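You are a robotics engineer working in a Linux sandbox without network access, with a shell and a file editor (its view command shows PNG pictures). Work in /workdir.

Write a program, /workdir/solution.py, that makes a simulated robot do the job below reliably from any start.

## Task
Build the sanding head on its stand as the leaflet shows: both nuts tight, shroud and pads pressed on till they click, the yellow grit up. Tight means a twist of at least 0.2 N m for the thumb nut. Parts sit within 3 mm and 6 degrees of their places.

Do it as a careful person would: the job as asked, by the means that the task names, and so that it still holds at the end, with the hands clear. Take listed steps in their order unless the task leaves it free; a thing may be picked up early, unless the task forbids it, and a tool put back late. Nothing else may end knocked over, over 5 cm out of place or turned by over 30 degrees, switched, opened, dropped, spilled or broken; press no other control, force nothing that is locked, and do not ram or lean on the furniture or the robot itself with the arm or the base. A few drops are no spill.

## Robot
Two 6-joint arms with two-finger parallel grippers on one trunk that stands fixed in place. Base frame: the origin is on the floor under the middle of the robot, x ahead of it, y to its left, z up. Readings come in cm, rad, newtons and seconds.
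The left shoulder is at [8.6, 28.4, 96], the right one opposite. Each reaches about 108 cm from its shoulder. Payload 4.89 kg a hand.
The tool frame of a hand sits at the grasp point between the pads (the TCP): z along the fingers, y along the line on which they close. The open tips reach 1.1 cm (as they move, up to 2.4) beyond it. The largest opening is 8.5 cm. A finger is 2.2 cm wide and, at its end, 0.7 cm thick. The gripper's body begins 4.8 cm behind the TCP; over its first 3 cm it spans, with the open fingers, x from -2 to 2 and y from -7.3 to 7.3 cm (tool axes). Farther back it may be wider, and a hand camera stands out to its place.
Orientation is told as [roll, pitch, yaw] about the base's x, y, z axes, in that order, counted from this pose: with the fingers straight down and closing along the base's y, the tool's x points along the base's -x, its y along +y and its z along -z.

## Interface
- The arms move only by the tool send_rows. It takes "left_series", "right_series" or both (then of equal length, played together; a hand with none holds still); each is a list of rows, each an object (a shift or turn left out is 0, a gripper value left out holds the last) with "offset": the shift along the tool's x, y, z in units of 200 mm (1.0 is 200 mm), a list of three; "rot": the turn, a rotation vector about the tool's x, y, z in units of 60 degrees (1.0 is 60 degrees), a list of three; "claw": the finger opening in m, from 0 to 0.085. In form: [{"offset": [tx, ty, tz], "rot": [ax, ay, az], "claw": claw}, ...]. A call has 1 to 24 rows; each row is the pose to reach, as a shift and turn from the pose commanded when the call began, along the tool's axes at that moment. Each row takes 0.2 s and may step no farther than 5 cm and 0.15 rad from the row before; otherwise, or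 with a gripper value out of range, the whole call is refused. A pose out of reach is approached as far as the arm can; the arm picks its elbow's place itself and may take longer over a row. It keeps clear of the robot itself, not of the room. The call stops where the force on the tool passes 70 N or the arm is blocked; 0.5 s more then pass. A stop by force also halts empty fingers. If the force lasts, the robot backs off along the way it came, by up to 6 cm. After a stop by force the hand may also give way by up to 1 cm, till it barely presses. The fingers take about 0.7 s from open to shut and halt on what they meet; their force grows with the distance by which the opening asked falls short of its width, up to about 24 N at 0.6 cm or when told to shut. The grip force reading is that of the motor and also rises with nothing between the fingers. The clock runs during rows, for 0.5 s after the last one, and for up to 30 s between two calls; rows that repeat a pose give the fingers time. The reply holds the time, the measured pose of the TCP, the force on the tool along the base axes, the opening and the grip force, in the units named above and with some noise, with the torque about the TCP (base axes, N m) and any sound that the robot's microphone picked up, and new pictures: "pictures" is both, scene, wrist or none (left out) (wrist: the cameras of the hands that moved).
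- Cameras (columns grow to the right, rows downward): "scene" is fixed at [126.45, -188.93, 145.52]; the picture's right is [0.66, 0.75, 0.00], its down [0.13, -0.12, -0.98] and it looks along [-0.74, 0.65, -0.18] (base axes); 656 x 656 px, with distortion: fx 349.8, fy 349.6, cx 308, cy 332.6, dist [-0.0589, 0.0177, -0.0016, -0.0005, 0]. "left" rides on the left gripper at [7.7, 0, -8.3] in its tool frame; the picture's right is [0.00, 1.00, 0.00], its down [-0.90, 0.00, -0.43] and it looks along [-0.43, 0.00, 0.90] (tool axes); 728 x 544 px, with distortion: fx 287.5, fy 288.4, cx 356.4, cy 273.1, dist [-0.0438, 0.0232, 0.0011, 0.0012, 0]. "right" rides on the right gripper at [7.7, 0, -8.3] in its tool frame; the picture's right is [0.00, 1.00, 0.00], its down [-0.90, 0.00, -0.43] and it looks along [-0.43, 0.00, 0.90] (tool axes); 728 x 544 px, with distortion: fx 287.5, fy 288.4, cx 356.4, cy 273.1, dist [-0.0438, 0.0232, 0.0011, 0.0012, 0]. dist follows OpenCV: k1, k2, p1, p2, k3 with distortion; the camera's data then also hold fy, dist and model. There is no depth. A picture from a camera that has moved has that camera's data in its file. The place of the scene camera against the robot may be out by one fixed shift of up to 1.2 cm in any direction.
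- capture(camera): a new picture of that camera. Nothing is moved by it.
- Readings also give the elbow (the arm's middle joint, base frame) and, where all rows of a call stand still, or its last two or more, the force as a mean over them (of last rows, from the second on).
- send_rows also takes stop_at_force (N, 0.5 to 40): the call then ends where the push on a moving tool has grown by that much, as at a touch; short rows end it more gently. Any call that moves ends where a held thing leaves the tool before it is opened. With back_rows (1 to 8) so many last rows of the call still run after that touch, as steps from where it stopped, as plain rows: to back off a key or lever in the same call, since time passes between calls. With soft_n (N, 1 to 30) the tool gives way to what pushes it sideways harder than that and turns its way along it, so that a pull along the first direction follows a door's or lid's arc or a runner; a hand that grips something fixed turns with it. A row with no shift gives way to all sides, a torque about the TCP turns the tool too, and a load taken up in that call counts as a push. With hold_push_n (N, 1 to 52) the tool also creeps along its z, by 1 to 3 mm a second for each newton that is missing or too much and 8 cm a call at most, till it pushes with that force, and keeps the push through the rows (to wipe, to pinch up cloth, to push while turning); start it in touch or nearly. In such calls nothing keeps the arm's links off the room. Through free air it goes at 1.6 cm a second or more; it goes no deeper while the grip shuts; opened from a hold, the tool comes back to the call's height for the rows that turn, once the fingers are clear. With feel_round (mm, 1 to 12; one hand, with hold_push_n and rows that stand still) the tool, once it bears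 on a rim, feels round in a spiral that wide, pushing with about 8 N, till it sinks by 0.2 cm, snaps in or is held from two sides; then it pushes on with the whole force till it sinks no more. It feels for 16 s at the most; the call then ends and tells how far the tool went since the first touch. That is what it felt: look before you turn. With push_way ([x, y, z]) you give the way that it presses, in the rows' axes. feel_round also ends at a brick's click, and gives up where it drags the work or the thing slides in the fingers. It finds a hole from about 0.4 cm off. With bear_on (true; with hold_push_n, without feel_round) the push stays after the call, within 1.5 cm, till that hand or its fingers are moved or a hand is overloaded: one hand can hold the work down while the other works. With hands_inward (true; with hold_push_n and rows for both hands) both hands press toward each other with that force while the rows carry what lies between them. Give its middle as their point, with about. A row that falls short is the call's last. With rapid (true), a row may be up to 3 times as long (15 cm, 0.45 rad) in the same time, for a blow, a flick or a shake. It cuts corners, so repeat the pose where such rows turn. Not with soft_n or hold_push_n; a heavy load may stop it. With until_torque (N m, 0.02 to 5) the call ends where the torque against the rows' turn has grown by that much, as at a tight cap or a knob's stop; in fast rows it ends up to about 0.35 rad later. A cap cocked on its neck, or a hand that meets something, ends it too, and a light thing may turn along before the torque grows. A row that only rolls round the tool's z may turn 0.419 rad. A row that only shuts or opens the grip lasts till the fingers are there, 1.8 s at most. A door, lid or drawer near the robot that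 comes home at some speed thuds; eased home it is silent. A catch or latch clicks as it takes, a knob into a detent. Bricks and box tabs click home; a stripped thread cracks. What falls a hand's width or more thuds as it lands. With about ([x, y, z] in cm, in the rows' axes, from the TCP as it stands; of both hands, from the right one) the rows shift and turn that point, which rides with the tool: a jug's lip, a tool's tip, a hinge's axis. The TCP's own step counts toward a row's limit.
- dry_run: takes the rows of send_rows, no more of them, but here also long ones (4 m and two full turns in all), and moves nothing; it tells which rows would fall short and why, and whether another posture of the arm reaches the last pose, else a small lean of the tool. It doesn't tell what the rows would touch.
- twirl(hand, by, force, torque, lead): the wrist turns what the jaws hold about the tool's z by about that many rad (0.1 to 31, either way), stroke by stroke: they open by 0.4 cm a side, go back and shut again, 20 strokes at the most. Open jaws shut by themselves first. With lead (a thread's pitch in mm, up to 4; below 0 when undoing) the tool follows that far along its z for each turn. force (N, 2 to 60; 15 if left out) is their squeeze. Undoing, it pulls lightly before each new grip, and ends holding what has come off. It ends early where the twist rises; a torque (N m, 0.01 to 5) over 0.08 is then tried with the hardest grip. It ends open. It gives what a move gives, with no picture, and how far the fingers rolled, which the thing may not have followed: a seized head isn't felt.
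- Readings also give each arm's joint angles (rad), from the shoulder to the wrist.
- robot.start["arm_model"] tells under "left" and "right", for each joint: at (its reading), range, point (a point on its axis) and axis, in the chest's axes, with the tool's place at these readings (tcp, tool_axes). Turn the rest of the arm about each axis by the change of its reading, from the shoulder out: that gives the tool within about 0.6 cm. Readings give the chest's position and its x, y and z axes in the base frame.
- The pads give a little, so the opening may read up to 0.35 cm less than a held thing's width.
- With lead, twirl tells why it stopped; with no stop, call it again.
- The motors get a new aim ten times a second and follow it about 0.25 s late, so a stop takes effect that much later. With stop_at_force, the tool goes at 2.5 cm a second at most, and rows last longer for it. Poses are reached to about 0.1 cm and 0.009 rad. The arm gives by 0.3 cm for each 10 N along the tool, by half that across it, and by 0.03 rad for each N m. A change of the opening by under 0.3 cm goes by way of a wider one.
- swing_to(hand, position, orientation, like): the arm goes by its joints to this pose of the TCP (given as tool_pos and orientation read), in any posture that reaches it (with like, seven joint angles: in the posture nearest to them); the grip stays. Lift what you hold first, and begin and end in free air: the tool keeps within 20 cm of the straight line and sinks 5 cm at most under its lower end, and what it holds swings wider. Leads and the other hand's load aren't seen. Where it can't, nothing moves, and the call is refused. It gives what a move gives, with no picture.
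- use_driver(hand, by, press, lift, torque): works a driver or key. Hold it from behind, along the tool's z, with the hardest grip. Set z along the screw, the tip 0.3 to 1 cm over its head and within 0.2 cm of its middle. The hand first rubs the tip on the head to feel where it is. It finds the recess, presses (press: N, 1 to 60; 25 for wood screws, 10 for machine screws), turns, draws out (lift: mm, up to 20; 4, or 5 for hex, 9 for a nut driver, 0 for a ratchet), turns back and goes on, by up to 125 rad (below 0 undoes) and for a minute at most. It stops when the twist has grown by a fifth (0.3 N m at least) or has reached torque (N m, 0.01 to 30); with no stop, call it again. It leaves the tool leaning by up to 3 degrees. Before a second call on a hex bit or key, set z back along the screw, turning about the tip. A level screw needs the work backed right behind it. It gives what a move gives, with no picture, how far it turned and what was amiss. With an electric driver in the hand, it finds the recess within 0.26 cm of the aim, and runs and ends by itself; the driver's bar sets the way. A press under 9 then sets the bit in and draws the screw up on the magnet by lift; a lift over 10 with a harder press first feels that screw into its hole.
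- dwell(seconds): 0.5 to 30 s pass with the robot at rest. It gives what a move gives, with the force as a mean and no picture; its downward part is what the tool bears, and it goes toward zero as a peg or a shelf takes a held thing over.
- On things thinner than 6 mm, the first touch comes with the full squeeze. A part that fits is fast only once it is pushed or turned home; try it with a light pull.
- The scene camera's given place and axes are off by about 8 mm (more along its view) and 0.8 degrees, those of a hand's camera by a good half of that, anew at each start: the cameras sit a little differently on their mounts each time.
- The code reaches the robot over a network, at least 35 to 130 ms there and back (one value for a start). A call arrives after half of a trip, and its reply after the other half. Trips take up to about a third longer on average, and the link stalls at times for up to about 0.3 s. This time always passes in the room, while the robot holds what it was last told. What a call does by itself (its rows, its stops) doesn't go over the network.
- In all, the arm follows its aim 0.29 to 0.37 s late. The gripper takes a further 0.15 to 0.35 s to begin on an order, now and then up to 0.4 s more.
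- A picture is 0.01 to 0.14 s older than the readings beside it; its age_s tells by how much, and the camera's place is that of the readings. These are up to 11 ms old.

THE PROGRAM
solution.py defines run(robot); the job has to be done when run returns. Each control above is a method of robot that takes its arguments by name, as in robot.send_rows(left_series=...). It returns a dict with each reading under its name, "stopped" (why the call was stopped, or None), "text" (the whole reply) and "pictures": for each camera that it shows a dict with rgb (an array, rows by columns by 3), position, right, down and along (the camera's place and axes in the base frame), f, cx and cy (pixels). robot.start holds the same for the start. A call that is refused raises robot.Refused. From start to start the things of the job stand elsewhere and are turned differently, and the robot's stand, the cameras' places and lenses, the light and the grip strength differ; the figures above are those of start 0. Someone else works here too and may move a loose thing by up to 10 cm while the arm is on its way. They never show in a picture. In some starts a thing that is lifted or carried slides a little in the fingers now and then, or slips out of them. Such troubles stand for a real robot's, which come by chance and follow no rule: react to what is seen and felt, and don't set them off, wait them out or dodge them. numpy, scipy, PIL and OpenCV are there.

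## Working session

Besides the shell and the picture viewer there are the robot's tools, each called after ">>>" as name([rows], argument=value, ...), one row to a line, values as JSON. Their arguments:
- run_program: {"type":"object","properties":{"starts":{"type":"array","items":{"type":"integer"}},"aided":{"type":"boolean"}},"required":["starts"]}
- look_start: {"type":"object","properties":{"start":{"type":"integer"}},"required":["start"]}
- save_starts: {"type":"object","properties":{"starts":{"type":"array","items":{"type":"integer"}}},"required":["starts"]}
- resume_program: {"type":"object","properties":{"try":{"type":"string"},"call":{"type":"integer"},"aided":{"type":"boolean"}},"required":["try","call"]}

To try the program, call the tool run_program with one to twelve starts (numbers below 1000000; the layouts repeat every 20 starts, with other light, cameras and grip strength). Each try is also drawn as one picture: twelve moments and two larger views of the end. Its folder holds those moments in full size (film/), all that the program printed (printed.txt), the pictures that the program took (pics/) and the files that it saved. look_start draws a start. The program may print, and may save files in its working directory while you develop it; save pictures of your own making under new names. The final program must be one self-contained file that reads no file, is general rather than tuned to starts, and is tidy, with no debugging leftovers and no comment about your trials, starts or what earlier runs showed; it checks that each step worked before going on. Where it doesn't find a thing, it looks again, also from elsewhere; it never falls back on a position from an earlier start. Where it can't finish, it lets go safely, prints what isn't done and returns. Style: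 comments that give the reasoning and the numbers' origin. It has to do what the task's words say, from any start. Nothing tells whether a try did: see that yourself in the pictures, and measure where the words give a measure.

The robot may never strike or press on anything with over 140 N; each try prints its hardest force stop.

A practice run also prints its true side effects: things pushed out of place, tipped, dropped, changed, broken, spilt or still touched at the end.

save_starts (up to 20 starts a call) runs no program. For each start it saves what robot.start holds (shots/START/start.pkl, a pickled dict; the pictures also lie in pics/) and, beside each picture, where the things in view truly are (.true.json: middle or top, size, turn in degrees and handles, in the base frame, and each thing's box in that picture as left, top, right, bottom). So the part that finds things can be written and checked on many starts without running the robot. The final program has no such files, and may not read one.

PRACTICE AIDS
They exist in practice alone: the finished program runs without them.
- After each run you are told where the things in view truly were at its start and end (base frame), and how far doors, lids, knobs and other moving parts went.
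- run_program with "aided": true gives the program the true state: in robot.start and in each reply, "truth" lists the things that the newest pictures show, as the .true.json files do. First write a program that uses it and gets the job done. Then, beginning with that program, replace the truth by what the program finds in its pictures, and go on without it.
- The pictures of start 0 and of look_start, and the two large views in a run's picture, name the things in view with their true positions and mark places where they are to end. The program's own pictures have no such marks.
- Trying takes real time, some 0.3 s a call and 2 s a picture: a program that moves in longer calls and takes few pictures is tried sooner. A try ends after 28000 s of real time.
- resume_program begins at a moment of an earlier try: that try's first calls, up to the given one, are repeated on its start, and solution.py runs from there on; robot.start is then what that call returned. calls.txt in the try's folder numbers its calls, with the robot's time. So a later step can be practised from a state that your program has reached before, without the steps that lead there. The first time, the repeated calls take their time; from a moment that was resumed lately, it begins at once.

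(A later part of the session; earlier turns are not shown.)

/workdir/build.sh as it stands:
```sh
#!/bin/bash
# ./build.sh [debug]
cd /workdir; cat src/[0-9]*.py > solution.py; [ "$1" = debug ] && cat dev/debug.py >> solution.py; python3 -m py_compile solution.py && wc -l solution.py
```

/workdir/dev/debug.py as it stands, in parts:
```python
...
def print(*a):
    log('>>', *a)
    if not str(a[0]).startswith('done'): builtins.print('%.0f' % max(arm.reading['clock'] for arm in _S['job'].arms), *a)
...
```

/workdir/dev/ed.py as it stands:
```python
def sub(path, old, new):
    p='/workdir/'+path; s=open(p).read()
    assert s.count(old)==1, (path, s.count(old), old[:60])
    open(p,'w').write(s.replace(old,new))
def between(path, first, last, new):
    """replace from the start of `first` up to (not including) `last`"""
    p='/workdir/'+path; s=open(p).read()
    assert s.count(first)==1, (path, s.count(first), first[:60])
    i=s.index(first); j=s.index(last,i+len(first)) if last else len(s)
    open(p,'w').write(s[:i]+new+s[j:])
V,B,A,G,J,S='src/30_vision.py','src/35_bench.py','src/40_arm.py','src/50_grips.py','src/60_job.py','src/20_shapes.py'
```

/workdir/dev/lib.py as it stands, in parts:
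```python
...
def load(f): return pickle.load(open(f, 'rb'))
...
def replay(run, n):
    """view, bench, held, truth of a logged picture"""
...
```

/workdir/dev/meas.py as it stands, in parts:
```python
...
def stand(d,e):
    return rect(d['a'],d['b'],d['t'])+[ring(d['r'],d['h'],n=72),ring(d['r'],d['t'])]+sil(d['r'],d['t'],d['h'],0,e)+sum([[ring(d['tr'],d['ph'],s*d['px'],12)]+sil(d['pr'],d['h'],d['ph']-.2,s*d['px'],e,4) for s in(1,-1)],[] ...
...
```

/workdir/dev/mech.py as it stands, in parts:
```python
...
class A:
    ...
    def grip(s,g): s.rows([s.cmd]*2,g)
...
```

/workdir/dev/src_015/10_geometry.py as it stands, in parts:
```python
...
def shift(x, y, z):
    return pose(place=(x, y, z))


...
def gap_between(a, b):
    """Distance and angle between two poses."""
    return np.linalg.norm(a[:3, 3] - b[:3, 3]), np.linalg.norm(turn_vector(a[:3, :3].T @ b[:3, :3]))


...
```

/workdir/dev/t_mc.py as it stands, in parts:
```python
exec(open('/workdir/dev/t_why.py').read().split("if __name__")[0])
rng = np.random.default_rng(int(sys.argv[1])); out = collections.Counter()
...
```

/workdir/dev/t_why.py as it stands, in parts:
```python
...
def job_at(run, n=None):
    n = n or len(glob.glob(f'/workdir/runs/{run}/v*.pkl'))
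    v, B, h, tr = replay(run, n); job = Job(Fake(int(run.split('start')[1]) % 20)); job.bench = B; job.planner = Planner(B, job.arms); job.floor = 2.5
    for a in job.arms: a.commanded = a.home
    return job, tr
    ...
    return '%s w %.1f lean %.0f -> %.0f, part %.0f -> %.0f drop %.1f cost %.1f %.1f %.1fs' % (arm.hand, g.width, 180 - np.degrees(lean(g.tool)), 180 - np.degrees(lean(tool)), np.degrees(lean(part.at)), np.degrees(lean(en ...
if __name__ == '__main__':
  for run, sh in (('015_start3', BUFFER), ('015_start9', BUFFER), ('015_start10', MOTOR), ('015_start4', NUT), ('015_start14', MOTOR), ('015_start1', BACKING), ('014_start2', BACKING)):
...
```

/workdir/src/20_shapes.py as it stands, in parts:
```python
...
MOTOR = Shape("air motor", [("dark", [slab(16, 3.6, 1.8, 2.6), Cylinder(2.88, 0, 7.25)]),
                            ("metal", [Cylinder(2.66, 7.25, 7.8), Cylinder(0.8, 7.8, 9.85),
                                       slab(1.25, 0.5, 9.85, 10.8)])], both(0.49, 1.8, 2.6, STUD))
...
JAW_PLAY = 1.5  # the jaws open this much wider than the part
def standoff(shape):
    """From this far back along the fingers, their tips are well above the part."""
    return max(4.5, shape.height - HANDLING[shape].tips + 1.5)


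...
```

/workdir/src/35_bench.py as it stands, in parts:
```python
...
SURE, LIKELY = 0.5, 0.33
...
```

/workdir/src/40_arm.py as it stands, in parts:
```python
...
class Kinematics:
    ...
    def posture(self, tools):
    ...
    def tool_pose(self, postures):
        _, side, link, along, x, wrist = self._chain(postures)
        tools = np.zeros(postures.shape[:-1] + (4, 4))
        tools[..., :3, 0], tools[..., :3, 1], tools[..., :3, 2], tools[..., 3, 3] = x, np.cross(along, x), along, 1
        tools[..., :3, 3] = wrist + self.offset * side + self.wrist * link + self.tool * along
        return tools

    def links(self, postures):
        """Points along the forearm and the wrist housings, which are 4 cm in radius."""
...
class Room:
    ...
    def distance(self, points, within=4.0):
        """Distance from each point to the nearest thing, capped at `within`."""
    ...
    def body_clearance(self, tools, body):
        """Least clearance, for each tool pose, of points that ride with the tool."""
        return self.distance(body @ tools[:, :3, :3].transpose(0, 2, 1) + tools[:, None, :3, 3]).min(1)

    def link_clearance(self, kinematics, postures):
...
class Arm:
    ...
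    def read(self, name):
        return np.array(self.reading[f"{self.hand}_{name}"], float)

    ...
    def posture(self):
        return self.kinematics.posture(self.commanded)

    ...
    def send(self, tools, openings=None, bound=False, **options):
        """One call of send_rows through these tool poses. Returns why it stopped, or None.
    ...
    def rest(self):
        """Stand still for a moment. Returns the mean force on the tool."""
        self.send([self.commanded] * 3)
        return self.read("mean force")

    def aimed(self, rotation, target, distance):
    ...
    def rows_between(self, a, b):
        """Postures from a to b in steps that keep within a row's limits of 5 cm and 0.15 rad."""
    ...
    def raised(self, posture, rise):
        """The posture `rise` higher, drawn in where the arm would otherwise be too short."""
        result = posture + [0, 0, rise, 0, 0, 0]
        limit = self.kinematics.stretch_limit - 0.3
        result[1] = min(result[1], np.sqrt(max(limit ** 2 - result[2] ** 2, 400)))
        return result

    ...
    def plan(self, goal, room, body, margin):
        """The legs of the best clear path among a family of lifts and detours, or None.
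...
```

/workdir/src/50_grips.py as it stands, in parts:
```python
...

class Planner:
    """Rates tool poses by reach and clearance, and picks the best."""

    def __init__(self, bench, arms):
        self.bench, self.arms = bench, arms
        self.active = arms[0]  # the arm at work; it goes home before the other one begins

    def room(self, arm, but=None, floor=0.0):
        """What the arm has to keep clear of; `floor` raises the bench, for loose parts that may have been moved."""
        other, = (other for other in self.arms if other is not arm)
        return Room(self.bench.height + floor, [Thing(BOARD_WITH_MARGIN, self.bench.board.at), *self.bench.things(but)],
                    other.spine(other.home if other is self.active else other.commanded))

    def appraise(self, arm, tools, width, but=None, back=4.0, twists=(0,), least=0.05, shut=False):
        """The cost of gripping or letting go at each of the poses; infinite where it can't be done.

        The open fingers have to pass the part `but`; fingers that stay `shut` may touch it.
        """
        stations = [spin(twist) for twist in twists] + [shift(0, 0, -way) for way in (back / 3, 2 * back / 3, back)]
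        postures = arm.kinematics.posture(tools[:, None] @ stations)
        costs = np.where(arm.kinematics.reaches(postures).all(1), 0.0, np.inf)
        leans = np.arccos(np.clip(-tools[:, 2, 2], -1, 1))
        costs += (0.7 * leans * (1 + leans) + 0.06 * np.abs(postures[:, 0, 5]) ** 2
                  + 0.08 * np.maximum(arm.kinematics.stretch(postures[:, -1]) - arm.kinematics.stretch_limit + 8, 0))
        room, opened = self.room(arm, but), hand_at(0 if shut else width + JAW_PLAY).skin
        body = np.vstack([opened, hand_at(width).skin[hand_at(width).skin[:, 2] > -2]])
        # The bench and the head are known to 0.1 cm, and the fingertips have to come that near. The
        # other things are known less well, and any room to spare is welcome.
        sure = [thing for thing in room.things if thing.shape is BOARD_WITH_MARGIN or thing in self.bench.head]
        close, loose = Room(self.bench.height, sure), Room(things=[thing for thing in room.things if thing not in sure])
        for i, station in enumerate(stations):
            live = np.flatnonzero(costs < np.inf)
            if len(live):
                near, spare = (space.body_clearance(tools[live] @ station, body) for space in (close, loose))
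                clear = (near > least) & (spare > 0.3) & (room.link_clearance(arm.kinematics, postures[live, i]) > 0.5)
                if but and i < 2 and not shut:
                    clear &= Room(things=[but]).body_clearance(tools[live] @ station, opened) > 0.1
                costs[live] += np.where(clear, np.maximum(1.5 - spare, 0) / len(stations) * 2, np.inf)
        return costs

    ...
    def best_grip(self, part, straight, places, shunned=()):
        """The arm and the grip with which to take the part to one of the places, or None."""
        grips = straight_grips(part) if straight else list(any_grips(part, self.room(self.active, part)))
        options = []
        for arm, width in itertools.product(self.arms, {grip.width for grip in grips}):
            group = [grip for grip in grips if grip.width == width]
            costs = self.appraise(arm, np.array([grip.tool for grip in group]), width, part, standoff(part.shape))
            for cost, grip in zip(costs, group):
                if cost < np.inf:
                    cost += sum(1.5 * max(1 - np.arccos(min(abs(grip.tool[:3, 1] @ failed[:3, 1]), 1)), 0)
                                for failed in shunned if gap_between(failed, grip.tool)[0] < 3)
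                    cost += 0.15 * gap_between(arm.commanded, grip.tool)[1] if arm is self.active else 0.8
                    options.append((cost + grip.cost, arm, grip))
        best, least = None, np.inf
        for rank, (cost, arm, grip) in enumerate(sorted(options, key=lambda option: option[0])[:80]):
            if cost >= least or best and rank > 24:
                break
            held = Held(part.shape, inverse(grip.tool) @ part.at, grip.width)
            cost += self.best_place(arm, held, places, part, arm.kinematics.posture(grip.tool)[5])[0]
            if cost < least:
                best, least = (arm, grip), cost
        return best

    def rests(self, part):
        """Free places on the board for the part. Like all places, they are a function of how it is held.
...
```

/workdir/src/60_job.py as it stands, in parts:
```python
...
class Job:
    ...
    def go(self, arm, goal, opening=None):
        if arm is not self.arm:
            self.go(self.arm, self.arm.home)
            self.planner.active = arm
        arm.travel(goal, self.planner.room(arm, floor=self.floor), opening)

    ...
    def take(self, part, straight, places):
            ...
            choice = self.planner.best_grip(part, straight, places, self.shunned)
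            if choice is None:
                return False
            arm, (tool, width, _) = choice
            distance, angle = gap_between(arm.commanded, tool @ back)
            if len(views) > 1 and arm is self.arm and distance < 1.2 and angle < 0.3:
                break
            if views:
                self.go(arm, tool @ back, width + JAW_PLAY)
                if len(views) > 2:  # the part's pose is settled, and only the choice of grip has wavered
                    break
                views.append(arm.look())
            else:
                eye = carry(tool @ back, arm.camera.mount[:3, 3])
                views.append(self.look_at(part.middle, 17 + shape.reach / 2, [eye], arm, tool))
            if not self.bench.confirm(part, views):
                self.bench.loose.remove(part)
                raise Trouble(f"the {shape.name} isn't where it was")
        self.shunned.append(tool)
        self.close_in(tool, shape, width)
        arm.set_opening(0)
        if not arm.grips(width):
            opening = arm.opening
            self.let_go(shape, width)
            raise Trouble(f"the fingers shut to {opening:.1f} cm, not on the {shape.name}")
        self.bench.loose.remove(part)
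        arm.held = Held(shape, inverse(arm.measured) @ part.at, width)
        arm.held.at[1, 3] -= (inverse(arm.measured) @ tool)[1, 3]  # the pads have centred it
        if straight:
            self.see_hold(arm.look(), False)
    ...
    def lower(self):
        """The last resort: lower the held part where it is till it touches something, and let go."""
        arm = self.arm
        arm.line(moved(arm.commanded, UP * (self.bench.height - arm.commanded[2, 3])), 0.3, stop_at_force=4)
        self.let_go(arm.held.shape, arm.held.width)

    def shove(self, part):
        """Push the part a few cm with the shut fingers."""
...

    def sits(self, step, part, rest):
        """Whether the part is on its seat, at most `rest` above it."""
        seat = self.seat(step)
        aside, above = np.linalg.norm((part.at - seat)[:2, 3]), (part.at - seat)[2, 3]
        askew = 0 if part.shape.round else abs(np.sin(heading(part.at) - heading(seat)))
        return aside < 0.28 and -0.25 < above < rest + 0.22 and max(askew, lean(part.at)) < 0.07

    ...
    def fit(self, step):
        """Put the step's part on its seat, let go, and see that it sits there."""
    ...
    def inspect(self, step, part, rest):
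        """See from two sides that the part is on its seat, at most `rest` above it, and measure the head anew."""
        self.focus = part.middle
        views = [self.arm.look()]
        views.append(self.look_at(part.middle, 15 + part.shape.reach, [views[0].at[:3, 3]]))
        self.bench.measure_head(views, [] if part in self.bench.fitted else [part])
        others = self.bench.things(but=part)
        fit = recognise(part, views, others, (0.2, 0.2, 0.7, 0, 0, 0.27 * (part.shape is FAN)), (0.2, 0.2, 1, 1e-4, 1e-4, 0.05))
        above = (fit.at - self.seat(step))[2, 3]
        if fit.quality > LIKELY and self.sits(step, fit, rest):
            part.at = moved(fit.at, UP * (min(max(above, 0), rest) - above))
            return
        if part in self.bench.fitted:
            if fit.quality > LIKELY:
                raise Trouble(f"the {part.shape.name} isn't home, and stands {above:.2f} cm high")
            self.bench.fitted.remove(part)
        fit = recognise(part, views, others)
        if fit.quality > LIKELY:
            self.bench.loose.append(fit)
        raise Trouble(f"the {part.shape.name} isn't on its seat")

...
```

```bash
cd /workdir && ls runs | tail -12; grep -n "no clear path" runs/016_start1/log.txt | head -3; L=$(grep -n "no clear path" runs/016_start1/log.txt | head -1 | cut -d: -f1); sed -n "$((L-22)),$((L+12))p" runs/016_start1/log.txt | cut -c1-220; cat dev/lib.py dev/fake.py
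```

```text
015_start4
015_start5
015_start7
015_start8
015_start9
016_start1
016_start10
016_start14
016_start2
016_start3
016_start4
016_start9
27: 131.2   51 >> trouble: no clear path for the right hand
33: 136.3   55 >> trouble: no clear path for the right hand
39: 141.6   59 >> trouble: no clear path for the right hand
  47.5   44    rubber buffer 0.78 [ 9.2  -9.41  1.06] 0
  47.5   44    rubber buffer 0.85 [3.81 9.21 1.07] 0
  47.5   44    thumb nut 0.68 [ 15.01 -18.51  -0.48] 0
  47.5   44    thumb nut 0.61 [-10.81 -18.11  -0.45] 1
  47.5   44    air motor 0.58 [-37.14  -5.29   1.61] 89
  47.5   44    adapter plate 0.61 [-13.01  10.59   2.8 ] 1
  47.5   44    backing pad 0.78 [20.54 -0.01  0.66] 0
  47.5   44    dust fan 0.63 [ -1.4  -18.56  -0.55] 1
  47.5   44 take
  47.5   45   grip dust shroud pitched ('right', 'w 6.0 lean 50 yaw 30')
  89.4   45   confirm dust shroud True 0.64 [14] ERR [-0.06 -0.08 -0.01] tilt 0.3/0 yaw -84.8/-5.0
  89.4   45   grip dust shroud pitched ('right', 'w 6.0 lean 50 yaw 30')
  93.4   46   confirm dust shroud True 0.68 [14, 15] ERR [-0.08 -0.08  0.03] tilt 0.0/0 yaw -67.0/-5.0
  93.4   46   grip dust shroud pitched ('right', 'w 6.0 lean 50 yaw 30')
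 103.1   46 lift
 105.1   46 set_down
 118.2   47      r 19 [4] err [ 0.11 -0.    0.99] z 77.51 F [-0.2 -0.6  0.9] T [-0.02 -0.03  0.03] gap 5.83 STOP 12 (right hand): force 
 122.7   47   confirm dust shroud True 0.68 [16] ERR [ 0.02 -0.02  0.04] tilt 0.3/0 yaw 32.2/85.0
 122.7   47 take
 122.7   48   grip air motor pitched ('right', 'w 5.8 lean 50 yaw -53')
 131.2   49   confirm air motor True 0.56 [17] ERR [-0.01  0.03 -0.06] tilt 89.4/90 yaw -135.5/45.0
 131.2   50   grip air motor pitched ('right', 'w 5.8 lean 50 yaw -54')
 131.2   51 >> trouble: no clear path for the right hand
 131.2   51 recover
 131.2   51 take
 131.2   52   grip air motor pitched ('right', 'w 5.8 lean 50 yaw -54')
 136.3   53   confirm air motor True 0.57 [18] ERR [-0.01  0.03 -0.07] tilt 89.4/90 yaw -135.5/45.0
 136.3   54   grip air motor pitched ('right', 'w 5.8 lean 50 yaw -54')
 136.3   55 >> trouble: no clear path for the right hand
 136.3   55 recover
 136.3   55 take
 136.3   56   grip air motor pitched ('right', 'w 5.8 lean 50 yaw -54')
 141.6   57   confirm air motor True 0.55 [19] ERR [-0.02  0.04 -0.07] tilt 89.4/90 yaw -135.5/45.0
 141.6   58   grip air motor pitched ('right', 'w 5.8 lean 50 yaw -54')
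 141.6   59 >> trouble: no clear path for the right hand
import glob, pickle, json, os, sys, time
for _f in sorted(glob.glob('/workdir/src/[1-9]*.py')):
    exec(compile(open(_f).read(), _f, 'exec'))
np.set_printoptions(precision=3, suppress=True, linewidth=170)
BYNAME = {s.name: s for s in (PLATE, BUFFER, MOTOR, NUT, FAN, SHROUD, BACKING, ABRASIVE)}
BYNAME['wrist stand'] = STAND
def load(f): return pickle.load(open(f, 'rb'))
def true_thing(t):
    """upright things only"""
    s = BYNAME.get(t['name'])
    if s is None or t['tilt']: return None
    return Thing(s, pose(turn(UP * np.radians(t['yaw'])), [*t['centre'][:2], t['foot_top_z'][0]]))
def tool_of(r, h): return pose(Rotation.from_euler('xyz', r[h + '_orientation']).as_matrix() @ FINGERS_DOWN, r[h + '_tool_pos'])
def cameras_of(st): return {h: Camera(st['pictures'][h], tool_of(st, h)) for h in HANDS}
def start_views(st, cams): return [View(cams[h], st['pictures'][h], st[h + '_finger_gap']) for h in HANDS]
def draw(view, things, k=1, others=(), colour=(0, 0, 255)):
    im = cv2.resize(view.picture['rgb'][:, :, ::-1], None, fx=k, fy=k, interpolation=cv2.INTER_CUBIC)
    for t in things:
        e = Edges(view, t, [o for o in list(things) + list(others) if o is not t])
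        for a in view.project(carry(t.at, e.samples[:, :3]))[0]: cv2.circle(im, tuple(np.round((a + .5) * k - .5).astype(int)), 1 if k < 3 else 2, colour, -1)
    return im
def crop(view, thing, size=220, others=(), extra=()):
    q = view.project(carry(thing.at, thing.shape.skin))[0]; c = (q.min(0) + q.max(0)) / 2; r = np.ptp(q, axis=0).max() / 2 + 8; k = size / (2 * r)
    M = np.array([[k, 0, size / 2 - k * c[0]], [0, k, size / 2 - k * c[1]]])
    im = cv2.warpAffine(view.picture['rgb'][:, :, ::-1], M, (size, size), flags=cv2.INTER_CUBIC)
    for t in [thing, *extra]:
        e = Edges(view, t, [o for o in others if o is not t])
        for a in view.project(carry(t.at, e.samples[:, :3]))[0]: cv2.circle(im, tuple(np.round(M @ np.r_[a, 1]).astype(int)), 1, (0, 0, 255) if t is thing else (0, 255, 0), -1)
    return im
def tile(ims, cols, name='/workdir/pics/g.png'):
    ims = list(ims)
    while len(ims) % cols: ims.append(ims[0] * 0)
    cv2.imwrite(name, np.vstack([np.hstack(ims[i:i + cols]) for i in range(0, len(ims), cols)]))
PAL = np.array([(110,160,190),(220,220,220),(30,30,30),(160,110,70),(200,0,0),(0,255,255),(0,160,200),(0,110,255),(0,0,220),(255,150,255)], np.uint8)
def truth_of(n):
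    T = {}
    for c in ('scene', 'left', 'right'):
        for t in json.load(open(f'/workdir/shots/{n % 20}/pics/000_{c}.true.json'))['things']: T[(t['name'], tuple(t['centre']))] = t
    return list(T.values())
SHAPES = {s.name: s for s in (STAND, PLATE, BUFFER, MOTOR, NUT, FAN, SHROUD, BACKING, ABRASIVE, LEAFLET)}
def replay(run, n):
    """view, bench, held, truth of a logged picture"""
    d = load(glob.glob(f'/workdir/runs/{run}*/v{n:03d}.pkl')[0]); pic = d['pic']; pic['rgb'] = cv2.imdecode(pic['rgb'], 1)
    cam = Camera.__new__(Camera); cam.mount, cam.correction, cam.wood_hues = d['mount'], d['cor'], d['hues'][:-1]
    v = View(cam, pic, d['gap']); B = None
    for name, at, head in d['state']:
        t = Thing(SHAPES[name], at)
        if name == 'stand': B = Bench(t)
        elif name == 'leaflet': B.leaflet = t
        else: (B.fitted if head else B.loose).append(t)
    held = d['held'] and Thing(SHAPES[d['held'][0]], v.tool @ d['held'][1])
    return v, B, held, d['truth']
def tintim(v): return np.vstack([PAL[:9], [(255, 255, 255), (255, 150, 255)]]).astype(np.uint8)[v.tints]
# kinematic stand-in for the robot: follows rows exactly, no pictures
exec(open('/workdir/dev/lib.py').read())
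class Fake:
    class Refused(Exception): pass
    def __init__(s, n):
        s.start = load(f'/workdir/shots/{n}/start.pkl'); s.r = dict(s.start); s.r['stopped'] = None
        s.start['truth'] = json.load(open(f'/workdir/shots/{n}/pics/000_left.true.json'))['things']
    def send_rows(s, **kw):
        for h in HANDS:
            rows = kw.get(h + '_series')
            if not rows: continue
            P = pose(Rotation.from_euler('xyz', s.r[h + '_orientation']).as_matrix() @ FINGERS_DOWN, s.r[h + '_tool_pos']); last = P
            for row in rows:
                Q = P @ pose(turn(np.array(row['rot']) * np.pi / 3), np.array(row['offset']) * 20)
                d, a = gap_between(last, Q); assert d <= 5 and a <= .15, (d, a); last = Q
            s.r = dict(s.r); s.r[h + '_tool_pos'] = Q[:3, 3]; s.r[h + '_orientation'] = Rotation.from_matrix(Q[:3, :3] @ FINGERS_DOWN).as_euler('xyz'); s.r['clock'] += .2 * len(rows) + .6
        return s.r
    def capture(s, camera): return {'pictures': {camera: None}}
```

```bash
cd /workdir && cat > dev/t_np.py <<'E'
exec(open('/workdir/dev/t_why.py').read().split("if __name__")[0])
job, tr = job_at('016_start1', 17)
v = replay('016_start1', 17)[0]
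arm = job.arms[1]; job.planner.active = arm; arm.commanded = v.tool
part, = [p for p in job.bench.loose if p.shape is MOTOR]
a, g = job.planner.best_grip(part, False, job.planner.rests(part))
print(a.hand, g.tool, part.middle, job.bench.stand.at)
goal = g.tool @ shift(0, 0, -standoff(MOTOR)); room = job.planner.room(arm, floor=2.5)
body = np.vstack([arm.body(), arm.body(g.width + JAW_PLAY)])
K = arm.kinematics
def parts(p):
    p = np.atleast_2d(p); links = K.links(p); hand = np.concatenate([links, K.tool_pose(p)[:, None, :3, 3]], 1)
    return room.body_clearance(K.tool_pose(p), body), room.distance(links, 8.6).min(1) - 4.6, np.linalg.norm(hand[:, :, None] - room.other_arm, axis=-1).min((1, 2)) - 19
s, e = arm.posture, K.posture(goal); print(s, e, parts(s), parts(e))
for r in (0, 3, 6, 10, 15):
    print(r, parts(arm.raised(s, r)), parts(arm.raised(e, r)))
print(parts(arm.rows_between(s, e)))
print(arm.plan(goal, room, body, 1.0))
E
python3 dev/t_np.py
```

```text
right [[-0.814 -0.499  0.296 50.955]
 [-0.469  0.866  0.171 36.21 ]
 [-0.342  0.    -0.94  81.282]
 [ 0.     0.     0.     1.   ]] [51.206 36.354 80.585] [[ 0.708  0.706 -0.    62.55 ]
 [-0.706  0.708 -0.    12.327]
 [ 0.     0.     1.    75.184]
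 [ 0.     0.     0.     1.   ]]
[ 0.899 72.848 16.772  0.296 -0.032 -0.369] [ 0.951 70.347 12.14   0.32  -0.142 -0.405] (array([4.]), array([4.]), array([3.114])) (array([3.554]), array([4.]), array([2.051]))
0 (array([4.]), array([4.]), array([3.114])) (array([3.554]), array([4.]), array([2.051]))
3 (array([4.]), array([4.]), array([3.321])) (array([4.]), array([4.]), array([1.763]))
6 (array([4.]), array([4.]), array([3.922])) (array([4.]), array([4.]), array([1.8]))
10 (array([4.]), array([4.]), array([2.899])) (array([4.]), array([4.]), array([1.347]))
15 (array([4.]), array([4.]), array([2.212])) (array([4.]), array([4.]), array([-0.335]))
(array([4.   , 3.554]), array([4., 4.]), array([2.372, 2.051]))
[array([[ 0.925, 71.598, 14.456,  0.308, -0.087, -0.387],
       [ 0.951, 70.347, 12.14 ,  0.32 , -0.142, -0.405]])]
```

```bash
cd /workdir && sed -i "s/'016_start1', 17/'016_start1', 18/g" dev/t_np.py && python3 dev/t_np.py; grep -n "" runs/016_start1/calls.txt | sed -n 1,3p | cut -c1-200; sed -n 40,90p runs/016_start1/log.txt | cut -c1-150 | grep -v confirm | tail -22
```

```text
left [[-1.     0.008 -0.    51.111]
 [ 0.008  1.     0.    36.255]
 [ 0.     0.    -1.    81.333]
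 [ 0.     0.     0.     1.   ]] [51.111 36.255 80.585] [[ 0.708  0.706 -0.    62.55 ]
 [-0.706  0.708 -0.    12.327]
 [ 0.     0.     1.    75.184]
 [ 0.     0.     0.     1.   ]]
[ 0.35  82.666  8.076  0.274  0.129 -1.411] [ 0.899 79.327 17.256 -0.     0.    -0.907] (array([4.]), array([4.]), array([47.669])) (array([3.379]), array([4.]), array([1.505]))
0 (array([4.]), array([4.]), array([47.053])) (array([3.037]), array([4.]), array([1.611]))
3 (array([4.]), array([4.]), array([46.831])) (array([4.]), array([4.]), array([1.777]))
6 (array([4.]), array([4.]), array([46.721])) (array([4.]), array([4.]), array([2.219]))
10 (array([4.]), array([4.]), array([46.752])) (array([4.]), array([4.]), array([2.458]))
15 (array([4.]), array([4.]), array([46.489])) (array([4.]), array([4.]), array([2.631]))
(array([4.   , 3.543, 3.413, 3.494, 3.71 , 4.   , 4.   , 4.   , 4.   , 4.   , 3.565, 3.379]), array([4., 4., 4., 4., 4., 4., 4., 4., 4., 4., 4., 4.]), array([43.833, 40.016, 36.229, 32.485, 28.798, 25.15 , 21.427, 17.622, 13.495,  9.372,  5.354,  1.505]))
[array([[ 0.396, 82.388,  8.841,  0.251,  0.118, -1.369],
       [ 0.442, 82.109,  9.606,  0.228,  0.108, -1.327],
       [ 0.488, 81.831, 10.371,  0.205,  0.097, -1.285],
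       [ 0.533, 81.553, 11.136,  0.182,  0.086, -1.243],
       [ 0.579, 81.275, 11.901,  0.159,  0.075, -1.201],
       [ 0.625, 80.996, 12.666,  0.137,  0.065, -1.159],
       [ 0.67 , 80.718, 13.431,  0.114,  0.054, -1.117],
       [ 0.716, 80.44 , 14.196,  0.091,  0.043, -1.075],
       [ 0.762, 80.162, 14.961,  0.068,  0.033, -1.033],
       [ 0.808, 79.883, 15.726,  0.045,  0.022, -0.991],
       [ 0.853, 79.605, 16.491,  0.023,  0.011, -0.949],
       [ 0.899, 79.327, 17.256, -0.   ,  0.   , -0.907]])]
1:1 4.4 s send_rows
2:2 6.8 s send_rows
3:3 6.9 s capture
 162.5   74 recover
 162.5   75 take
 162.5   76   grip air motor pitched ('right', 'w 5.8 lean 50 yaw -54')
 167.6   78   grip air motor pitched ('right', 'w 5.8 lean 50 yaw -54')
 167.6   78 >> trouble: no clear path for the right hand
 167.6   78 recover
 167.6   78 take
 167.6   80   grip air motor pitched ('right', 'w 5.8 lean 50 yaw -54')
 172.7   81   grip air motor pitched ('right', 'w 5.8 lean 50 yaw -54')
 172.7   82 >> trouble: no clear path for the right hand
 172.7   82 recover
 172.7   82 take
 172.7   84   grip air motor pitched ('right', 'w 5.8 lean 50 yaw -54')
 177.7   85   grip air motor pitched ('right', 'w 5.8 lean 50 yaw -54')
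 177.7   86 >> trouble: no clear path for the right hand
 177.7   86 take
 177.7   86   grip adapter plate straight ('left', 'w 5.0 lean 1 yaw 141')
 192.1   86   grip adapter plate straight ('left', 'w 5.0 lean 1 yaw 141')
 194.1   87   grip adapter plate straight ('left', 'w 5.0 lean 0 yaw 141')
 203.7   87   hold 29 adapter plate False q 0.83 mid [-0.07  0.02 -0.41] axis [ 0.35 -0.21] free [-0.01  0.    0.03] [ 0.32 -0.19] ERR [-0.09  0.07 -0
 203.7   87 lift
 206.3   87 line_up
```

```bash
cd /workdir && python3 - <<'E'
exec(open('dev/ed.py').read())
sub('dev/lib.py', "load(glob.glob(f'/workdir/runs/{run}*/v{n:03d}.pkl')[0])", "load((glob.glob(f'/workdir/runs/{run}/v{n:03d}.pkl') or glob.glob(f'/workdir/runs/{run}*/v{n:03d}.pkl'))[0])")
E
python3 dev/t_np.py
```

```text
right [[ 0.389 -0.71   0.586 46.264]
 [-0.53  -0.693 -0.488 21.068]
 [ 0.753 -0.121 -0.647 77.382]
 [ 0.     0.     0.     1.   ]] [46.691 20.726 76.835] [[ 0.707  0.707 -0.    76.697]
 [-0.707  0.707  0.    -1.753]
 [ 0.     0.     1.    75.226]
 [ 0.     0.     0.     1.   ]]
[ 0.867 65.342 17.852 -0.005 -0.009  1.228] [ 1.138 70.87   4.944 -0.297 -0.828  1.019] (array([4.]), array([4.]), array([9.732])) (array([3.483]), array([4.]), array([1.428]))
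0 (array([4.]), array([4.]), array([9.732])) (array([3.483]), array([4.]), array([1.428]))
3 (array([4.]), array([4.]), array([9.724])) (array([4.]), array([4.]), array([0.343]))
6 (array([4.]), array([4.]), array([8.451])) (array([4.]), array([4.]), array([-0.319]))
10 (array([4.]), array([4.]), array([7.195])) (array([4.]), array([4.]), array([-0.468]))
15 (array([4.]), array([4.]), array([6.436])) (array([4.]), array([4.]), array([0.152]))
(array([4.   , 4.   , 4.   , 3.29 , 3.04 , 3.352, 3.483]), array([4., 4., 4., 4., 4., 4., 4.]), array([ 7.458,  4.737,  2.399,  0.738, -0.037,  0.201,  1.428]))
None
```

```bash
cd /workdir && grep -n "\.rest()" src/*.py; python3 - <<'E'
exec(open('dev/ed.py').read())
sub(A, '''        """Stand still for a moment. Returns the mean force on the tool."""
        self.send([self.commanded] * 3)
        return self.read("mean force")
''', '''        """Stand still till fingers that are on their way have come to a halt."""
        self.send([self.commanded] * 4)
''')
sub(J, '''        arm = self.arm
        if arm.held and arm.opening < 0.3:
''', '''        arm = self.arm
        if arm.held:
            arm.rest()
        if arm.held and arm.opening < 0.3:
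''')
sub(J, '''                self.go(arm, tool @ back, width + JAW_PLAY)
                if len(views) > 2:''', '''                self.shunned.append(tool)
                self.go(arm, tool @ back, width + JAW_PLAY)
                self.shunned.pop()
                if len(views) > 2:''')
sub(G, '''                    cost += sum(1.5 * max(1 - np.arccos(min(abs(grip.tool[:3, 1] @ failed[:3, 1]), 1)), 0)
                                for failed in shunned if gap_between(failed, grip.tool)[0] < 3)
''', '''                    cost += 1.5 * sum(likeness(grip.tool, failed) for failed in shunned)
''')
sub(G, '''class Planner:''', '''def likeness(a, b):
    """How much two grips have in common at one place: 1 for the line between the pads, 1 for the way in."""
    across, along = np.arccos(np.minimum(np.abs((a[:3, 1:3] * b[:3, 1:3]).sum(0)), 1))
    return (max(1 - across, 0) + max(1 - 2 * along, 0)) * (gap_between(a, b)[0] < 3)


class Planner:''')
sub(G, '''                clear = (near > least) & (spare > 0.3) & (room.link_clearance(arm.kinematics, postures[live, i]) > 0.5)
''', '''                links = room.link_clearance(arm.kinematics, postures[live, i])
                clear = (near > least) & (spare > 0.3) & (links > 0.5)
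''')
sub(G, '''                costs[live] += np.where(clear, np.maximum(1.5 - spare, 0) / len(stations) * 2, np.inf)
''', '''                tightness = np.maximum(1.5 - spare, 0) + 0.3 * np.maximum(3.5 - links, 0)
                costs[live] += np.where(clear, 2 * tightness / len(stations), np.inf)
''')
sub(J, '''    def sits(self, step, part, rest):
        """Whether the part is on its seat, at most `rest` above it."""
''', '''    def sits(self, step, part, rest, play=0.28):
        """Whether the part is on its seat, at most `rest` above it and `play` beside it."""
''')
sub(J, "return aside < 0.28 and -0.25", "return aside < play and -0.25")
sub(J, '''        if fit.quality > LIKELY and self.sits(step, fit, rest):
''', '''        # A part that was seen on its seat before now hides it, so that the seat's place is less sure than its own.
        if fit.quality > LIKELY and self.sits(step, fit, rest, 0.6 if part in self.bench.fitted else 0.28):
''')
E
python3 dev/t_np.py | head -9; ./build.sh debug
```

```text
right [[ 0.566 -0.71   0.418 46.407]
 [-0.665 -0.693 -0.277 20.89 ]
 [ 0.487 -0.121 -0.865 77.567]
 [ 0.     0.     0.     1.   ]] [46.691 20.726 76.835] [[ 0.707  0.707 -0.    76.697]
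 [-0.707  0.707  0.    -1.753]
 [ 0.     0.     1.    75.226]
 [ 0.     0.     0.     1.   ]]
[ 0.867 65.342 17.852 -0.005 -0.009  1.228] [ 1.034 65.499  9.473 -0.029 -0.525  1.27 ] (array([4.]), array([4.]), array([9.732])) (array([4.]), array([4.]), array([3.483]))
0 (array([4.]), array([4.]), array([9.732])) (array([4.]), array([4.]), array([3.483]))
2204 solution.py
```

>>> run_program(starts=[6,12,15,16,17,18,19], aided=true)

```text
start 6: the program ran to its end; ended at 880 s after 465 calls; force stops 0; side effects: none; picture: runs/017_start6/film.png
truly, at the start (base frame, cm): adapter plate middle [48.4, 19.4, 78.1], turned 45.0 degrees; air motor middle [40.8, 28.6, 80.6], turned 51.0 degrees; rubber buffer middle [42.1, -0.8, 75.1], turned 28.0 degrees; rubber buffer middle [64.8, -17.5, 75.1], turned 62.0 degrees; dust fan middle [76.8, 4.2, 75.8], turned -11.0 degrees; thumb nut middle [66.5, 17.2, 76.0], turned -144.0 degrees; thumb nut middle [62.0, 23.3, 76.0], turned -166.0 degrees; dust shroud middle [85.1, -1.3, 76.5], turned 9.0 degrees; backing pad middle [73.5, -5.7, 75.9], turned -45.0 degrees; abrasive pad middle [67.5, -11.7, 76.5], turned -45.0 degrees; leaflet middle [71.6, 37.1, 87.3], turned -53.0 degrees; wrist stand middle [59.0, 8.8, 77.7], turned -45.0 degrees; sanding head kit board middle [59.0, 8.8, 75.0], turned -45.0 degrees
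truly, at the end (base frame, cm): adapter plate middle [59.0, 8.8, 82.1], turned -47.0 degrees; air motor middle [59.0, 8.8, 86.2], turned -47.0 degrees; rubber buffer middle [63.5, 4.1, 81.5], turned 67.0 degrees; thumb nut middle [63.5, 4.1, 84.2], turned -89.0 degrees; thumb nut middle [54.6, 13.5, 84.2], turned 163.0 degrees; dust shroud middle [59.0, 8.8, 89.1], turned 7.0 degrees; backing pad middle [59.0, 8.8, 91.3], turned -46.0 degrees; abrasive pad middle [59.0, 8.8, 92.6], turned -47.0 degrees; leaflet middle [71.6, 37.1, 87.3], turned -53.0 degrees
truly, parts that move: sander head turns from 0 (shut) to 70 (open) degrees: -0 at the start, -0 to -0 on the way, -0 at the end; forearm link turns from 0 (shut) to 90 (open) degrees: -0 at the start, -0 to -0 on the way, -0 at the end
509 nut twisted to 0.32 N m
711 nut twisted to 0.31 N m
END undone 0 clock 880 cpu 75 calls 377 pics 88

start 12: the program ran to its end; ended at 930 s after 523 calls; force stops 0; side effects: none; picture: runs/017_start12/film.png
truly, at the start (base frame, cm): adapter plate middle [48.4, 19.4, 78.1], turned 45.0 degrees; air motor middle [33.9, 24.3, 80.6], turned 60.0 degrees; rubber buffer middle [75.1, 4.2, 76.3], turned -5.0 degrees; rubber buffer middle [63.6, -16.1, 75.1], turned 135.0 degrees; dust fan middle [68.9, 12.4, 75.8], turned 65.0 degrees; thumb nut middle [47.4, 2.9, 76.0], turned 51.0 degrees; thumb nut middle [63.9, 18.8, 76.0], turned -151.0 degrees; dust shroud middle [86.0, -3.1, 76.5], turned -102.0 degrees; backing pad middle [54.5, -2.2, 75.9], turned 137.0 degrees; abrasive pad middle [67.5, -11.7, 76.5], turned -45.0 degrees; wrist stand middle [59.0, 8.8, 77.7], turned -45.0 degrees; leaflet middle [85.1, 24.9, 87.3], turned -49.0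 degrees; sanding head kit board middle [59.0, 8.8, 75.0], turned -45.0 degrees
truly, at the end (base frame, cm): adapter plate middle [59.0, 8.8, 82.1], turned -46.0 degrees; air motor middle [59.1, 8.8, 86.2], turned -47.0 degrees; rubber buffer middle [63.5, 4.1, 81.5], turned -10.0 degrees; dust fan middle [59.2, 8.8, 89.2], turned 58.0 degrees; thumb nut middle [54.6, 13.5, 84.2], turned 47.0 degrees; thumb nut middle [63.5, 4.1, 84.2], turned -89.0 degrees; dust shroud middle [59.1, 8.8, 89.1], turned -89.0 degrees; backing pad middle [59.1, 8.8, 91.3], turned 133.0 degrees; abrasive pad middle [59.1, 8.8, 92.6], turned -47.0 degrees
551 nut twisted to 0.28 N m
756 nut twisted to 0.31 N m
END undone 0 clock 930 cpu 81 calls 432 pics 91

start 15: the program ran to its end; ended at 925 s after 487 calls; force stops 0; side effects: none; picture: runs/017_start15/film.png
truly, at the start (base frame, cm): adapter plate middle [52.0, 15.9, 78.1], turned 45.0 degrees; air motor middle [46.8, 28.7, 80.6], turned 175.0 degrees; rubber buffer middle [84.9, -0.7, 76.3], turned 72.0 degrees; rubber buffer middle [64.6, -10.7, 76.3], turned 19.0 degrees; dust fan middle [76.7, -22.6, 75.6], turned 140.0 degrees; thumb nut middle [77.9, 3.2, 76.0], turned -9.0 degrees; thumb nut middle [54.7, -11.6, 74.8], turned -112.0 degrees; dust shroud middle [92.5, -6.1, 76.0], turned -73.0 degrees; backing pad middle [70.6, 11.3, 75.9], turned 134.0 degrees; abrasive pad middle [71.1, -15.2, 76.5], turned -45.0 degrees; leaflet middle [82.3, 27.2, 87.3], turned -39.0 degrees; wrist stand middle [62.6, 5.3, 77.7], turned -45.0 degrees; sanding head kit board middle [62.6, 5.3, 75.0], turned -45.0 degrees
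truly, at the end (base frame, cm): adapter plate middle [62.6, 5.4, 82.1], turned -46.0 degrees; air motor middle [62.6, 5.4, 86.2], turned 134.0 degrees; rubber buffer middle [58.0, 10.0, 81.5], turned 88.0 degrees; rubber buffer middle [67.0, 0.8, 81.5], turned 30.0 degrees; thumb nut middle [67.1, 0.7, 84.2], turned 54.0 degrees; dust shroud middle [62.6, 5.4, 89.1], turned -50.0 degrees; backing pad middle [62.6, 5.4, 91.3], turned 134.0 degrees; abrasive pad middle [62.6, 5.4, 92.6], turned -45.0 degrees
101 trouble: a finger met something by the dust shroud
506 nut twisted to 0.33 N m
720 nut twisted to 0.36 N m
820 trouble: no clear path for the right hand
END undone 0 clock 925 cpu 90 calls 387 pics 100

start 16: the program ran to its end; ended at 876 s after 459 calls; force stops 0; side effects: none; picture: runs/017_start16/film.png
truly, at the start (base frame, cm): adapter plate middle [59.0, 15.9, 78.1], turned 45.0 degrees; air motor middle [47.9, 29.6, 79.9], turned 78.0 degrees; rubber buffer middle [55.5, -6.7, 75.1], turned -31.0 degrees; rubber buffer middle [68.4, -6.0, 76.3], turned -96.0 degrees; dust fan middle [61.7, -10.6, 74.6], turned 12.0 degrees; thumb nut middle [57.1, -2.0, 75.2], turned -172.0 degrees; thumb nut middle [78.6, 10.7, 76.0], turned -109.0 degrees; dust shroud middle [94.9, -3.3, 76.5], turned -144.0 degrees; backing pad middle [86.8, -9.3, 75.9], turned 141.0 degrees; abrasive pad middle [78.1, -15.2, 76.5], turned -45.0 degrees; wrist stand middle [69.7, 5.3, 77.7], turned -45.0 degrees; sanding head kit board middle [69.7, 5.3, 75.0], turned -45.0 degrees; leaflet middle [92.8, 24.7, 87.3], turned -40.0 degrees
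truly, at the end (base frame, cm): adapter plate middle [69.7, 5.3, 82.1], turned -46.0 degrees; air motor middle [69.7, 5.4, 86.2], turned 133.0 degrees; rubber buffer middle [74.2, 0.5, 81.5], turned -101.0 degrees; dust fan middle [69.8, 5.3, 89.2], turned 29.0 degrees; thumb nut middle [65.2, 10.0, 84.2], turned -99.0 degrees; thumb nut middle [74.2, 0.6, 84.2], turned -40.0 degrees; dust shroud middle [69.7, 5.4, 89.1], turned -100.0 degrees; backing pad middle [69.7, 5.4, 91.3], turned 134.0 degrees; abrasive pad middle [69.7, 5.4, 92.6], turned -46.0 degrees
146 trouble: the rubber buffer isn't where it was
494 nut twisted to 0.34 N m
703 nut twisted to 0.31 N m
END undone 0 clock 876 cpu 81 calls 362 pics 97

start 17: the program ran to its end; ended at 974 s after 532 calls; force stops 0; side effects: none; picture: runs/017_start17/film.png
truly, at the start (base frame, cm): adapter plate middle [55.5, 5.3, 78.1], turned 45.0 degrees; air motor middle [40.2, 21.8, 76.9], turned -149.0 degrees; rubber buffer middle [48.6, -5.0, 76.3], turned -13.0 degrees; rubber buffer middle [67.3, -31.1, 75.1], turned 176.0 degrees; dust fan middle [79.8, -5.0, 75.8], turned -70.0 degrees; thumb nut middle [43.2, -2.8, 74.8], turned -29.0 degrees; thumb nut middle [72.0, -33.8, 74.8], turned 153.0 degrees; dust shroud middle [95.4, -13.6, 76.0], turned 160.0 degrees; backing pad middle [78.7, -17.0, 75.9], turned -53.0 degrees; abrasive pad middle [74.6, -25.8, 76.5], turned -45.0 degrees; leaflet middle [83.4, 20.2, 87.3], turned -44.0 degrees; wrist stand middle [66.1, -5.3, 77.7], turned -45.0 degrees; sanding head kit board middle [66.1, -5.3, 75.0], turned -45.0 degrees
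truly, at the end (base frame, cm): adapter plate middle [66.1, -5.2, 82.1], turned -46.0 degrees; air motor middle [66.1, -5.2, 86.2], turned 133.0 degrees; rubber buffer middle [61.6, -0.5, 81.5], turned -21.0 degrees; rubber buffer middle [70.6, -9.9, 81.5], turned -168.0 degrees; dust fan middle [66.1, -5.2, 89.2], turned -61.0 degrees; thumb nut middle [61.6, -0.5, 84.2], turned -122.0 degrees; dust shroud middle [66.1, -5.2, 89.1], turned -163.0 degrees; backing pad middle [66.1, -5.2, 91.3], turned -46.0 degrees; abrasive pad middle [66.1, -5.2, 92.6], turned -46.0 degrees
87 trouble: the dust shroud isn't where it was
580 nut twisted to 0.27 N m
804 nut twisted to 0.34 N m
END undone 0 clock 974 cpu 87 calls 434 pics 98

start 18: the program ran to its end; ended at 1011 s after 529 calls; force stops 0; side effects: none; picture: runs/017_start18/film.png
truly, at the start (base frame, cm): adapter plate middle [55.5, 6.7, 78.1], turned 51.0 degrees; air motor middle [46.7, 28.9, 76.9], turned 47.0 degrees; rubber buffer middle [77.1, 13.7, 76.3], turned -133.0 degrees; rubber buffer middle [72.1, 19.9, 76.3], turned -75.0 degrees; dust fan middle [65.3, -4.6, 75.8], turned 31.0 degrees; thumb nut middle [80.7, -8.0, 76.0], turned -15.0 degrees; thumb nut middle [96.3, -17.7, 75.0], turned 43.0 degrees; dust shroud middle [93.8, -7.9, 76.5], turned 128.0 degrees; backing pad middle [87.7, -12.7, 75.9], turned -45.0 degrees; abrasive pad middle [81.7, -18.7, 76.5], turned -45.0 degrees; leaflet middle [95.4, 23.1, 87.3], turned -47.0 degrees; wrist stand middle [73.2, 1.8, 77.7], turned -45.0 degrees; sanding head kit board middle [73.2, 1.8, 75.0], turned -45.0 degrees
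truly, at the end (base frame, cm): adapter plate middle [73.1, 1.8, 82.1], turned 134.0 degrees; air motor middle [73.1, 1.9, 86.2], turned -47.0 degrees; rubber buffer middle [68.6, 6.6, 81.5], turned -143.0 degrees; dust fan middle [73.1, 1.9, 89.2], turned 43.0 degrees; thumb nut middle [68.7, 6.5, 84.2], turned -38.0 degrees; thumb nut middle [77.6, -2.9, 84.2], turned 140.0 degrees; dust shroud middle [73.1, 1.9, 89.1], turned 145.0 degrees; backing pad middle [73.1, 1.9, 91.3], turned -46.0 degrees; abrasive pad middle [73.1, 1.9, 92.6], turned -46.0 degrees
606 nut twisted to 0.40 N m
830 nut twisted to 0.32 N m
END undone 0 clock 1011 cpu 96 calls 429 pics 100

start 19: the program ran to its end; ended at 857 s after 446 calls; force stops 0; side effects: none; picture: runs/017_start19/film.png
truly, at the start (base frame, cm): adapter plate middle [37.0, 25.6, 78.1], turned 81.0 degrees; air motor middle [55.8, 32.0, 80.6], turned -128.0 degrees; rubber buffer middle [46.0, -17.9, 76.3], turned 54.0 degrees; rubber buffer middle [32.0, -4.8, 75.1], turned -114.0 degrees; dust fan middle [31.2, -19.1, 74.6], turned 151.0 degrees; thumb nut middle [58.6, 13.2, 76.0], turned 122.0 degrees; thumb nut middle [32.0, -12.2, 74.8], turned -6.0 degrees; dust shroud middle [42.5, -26.1, 76.1], turned -2.0 degrees; backing pad middle [55.2, -23.5, 75.9], turned -16.0 degrees; abrasive pad middle [39.5, -16.0, 76.5], turned -90.0 degrees; plain stile middle [70.5, -45.4, 74.9], turned 0.0 degrees; door rail middle [66.5, -37.8, 74.9], turned 0.0 degrees; drilled hinge stile middle [70.5, -53.0, 74.9], turned 0.0 degrees; wrist stand middle [48.0, 4.5, 77.7], turned -90.0 degrees; cup hinge middle [82.0, -37.5, 77.1], turned -90.0 degrees; door rail middle [66.5, -30.2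, 74.9], turned 0.0 degrees
truly, at the end (base frame, cm): adapter plate middle [48.0, 4.6, 82.1], turned 89.0 degrees; air motor middle [48.1, 4.7, 86.2], turned 89.0 degrees; rubber buffer middle [47.9, -1.9, 81.5], turned 64.0 degrees; dust fan middle [48.1, 4.7, 89.2], turned 178.0 degrees; thumb nut middle [48.2, 11.1, 84.2], turned 100.0 degrees; thumb nut middle [47.9, -1.9, 84.2], turned 3.0 degrees; dust shroud middle [48.1, 4.7, 89.1], turned 44.0 degrees; backing pad middle [48.1, 4.7, 91.3], turned 89.0 degrees; abrasive pad middle [48.1, 4.7, 92.6], turned -92.0 degrees
459 nut twisted to 0.34 N m
668 nut twisted to 0.32 N m
END undone 0 clock 857 cpu 67 calls 358 pics 88
```

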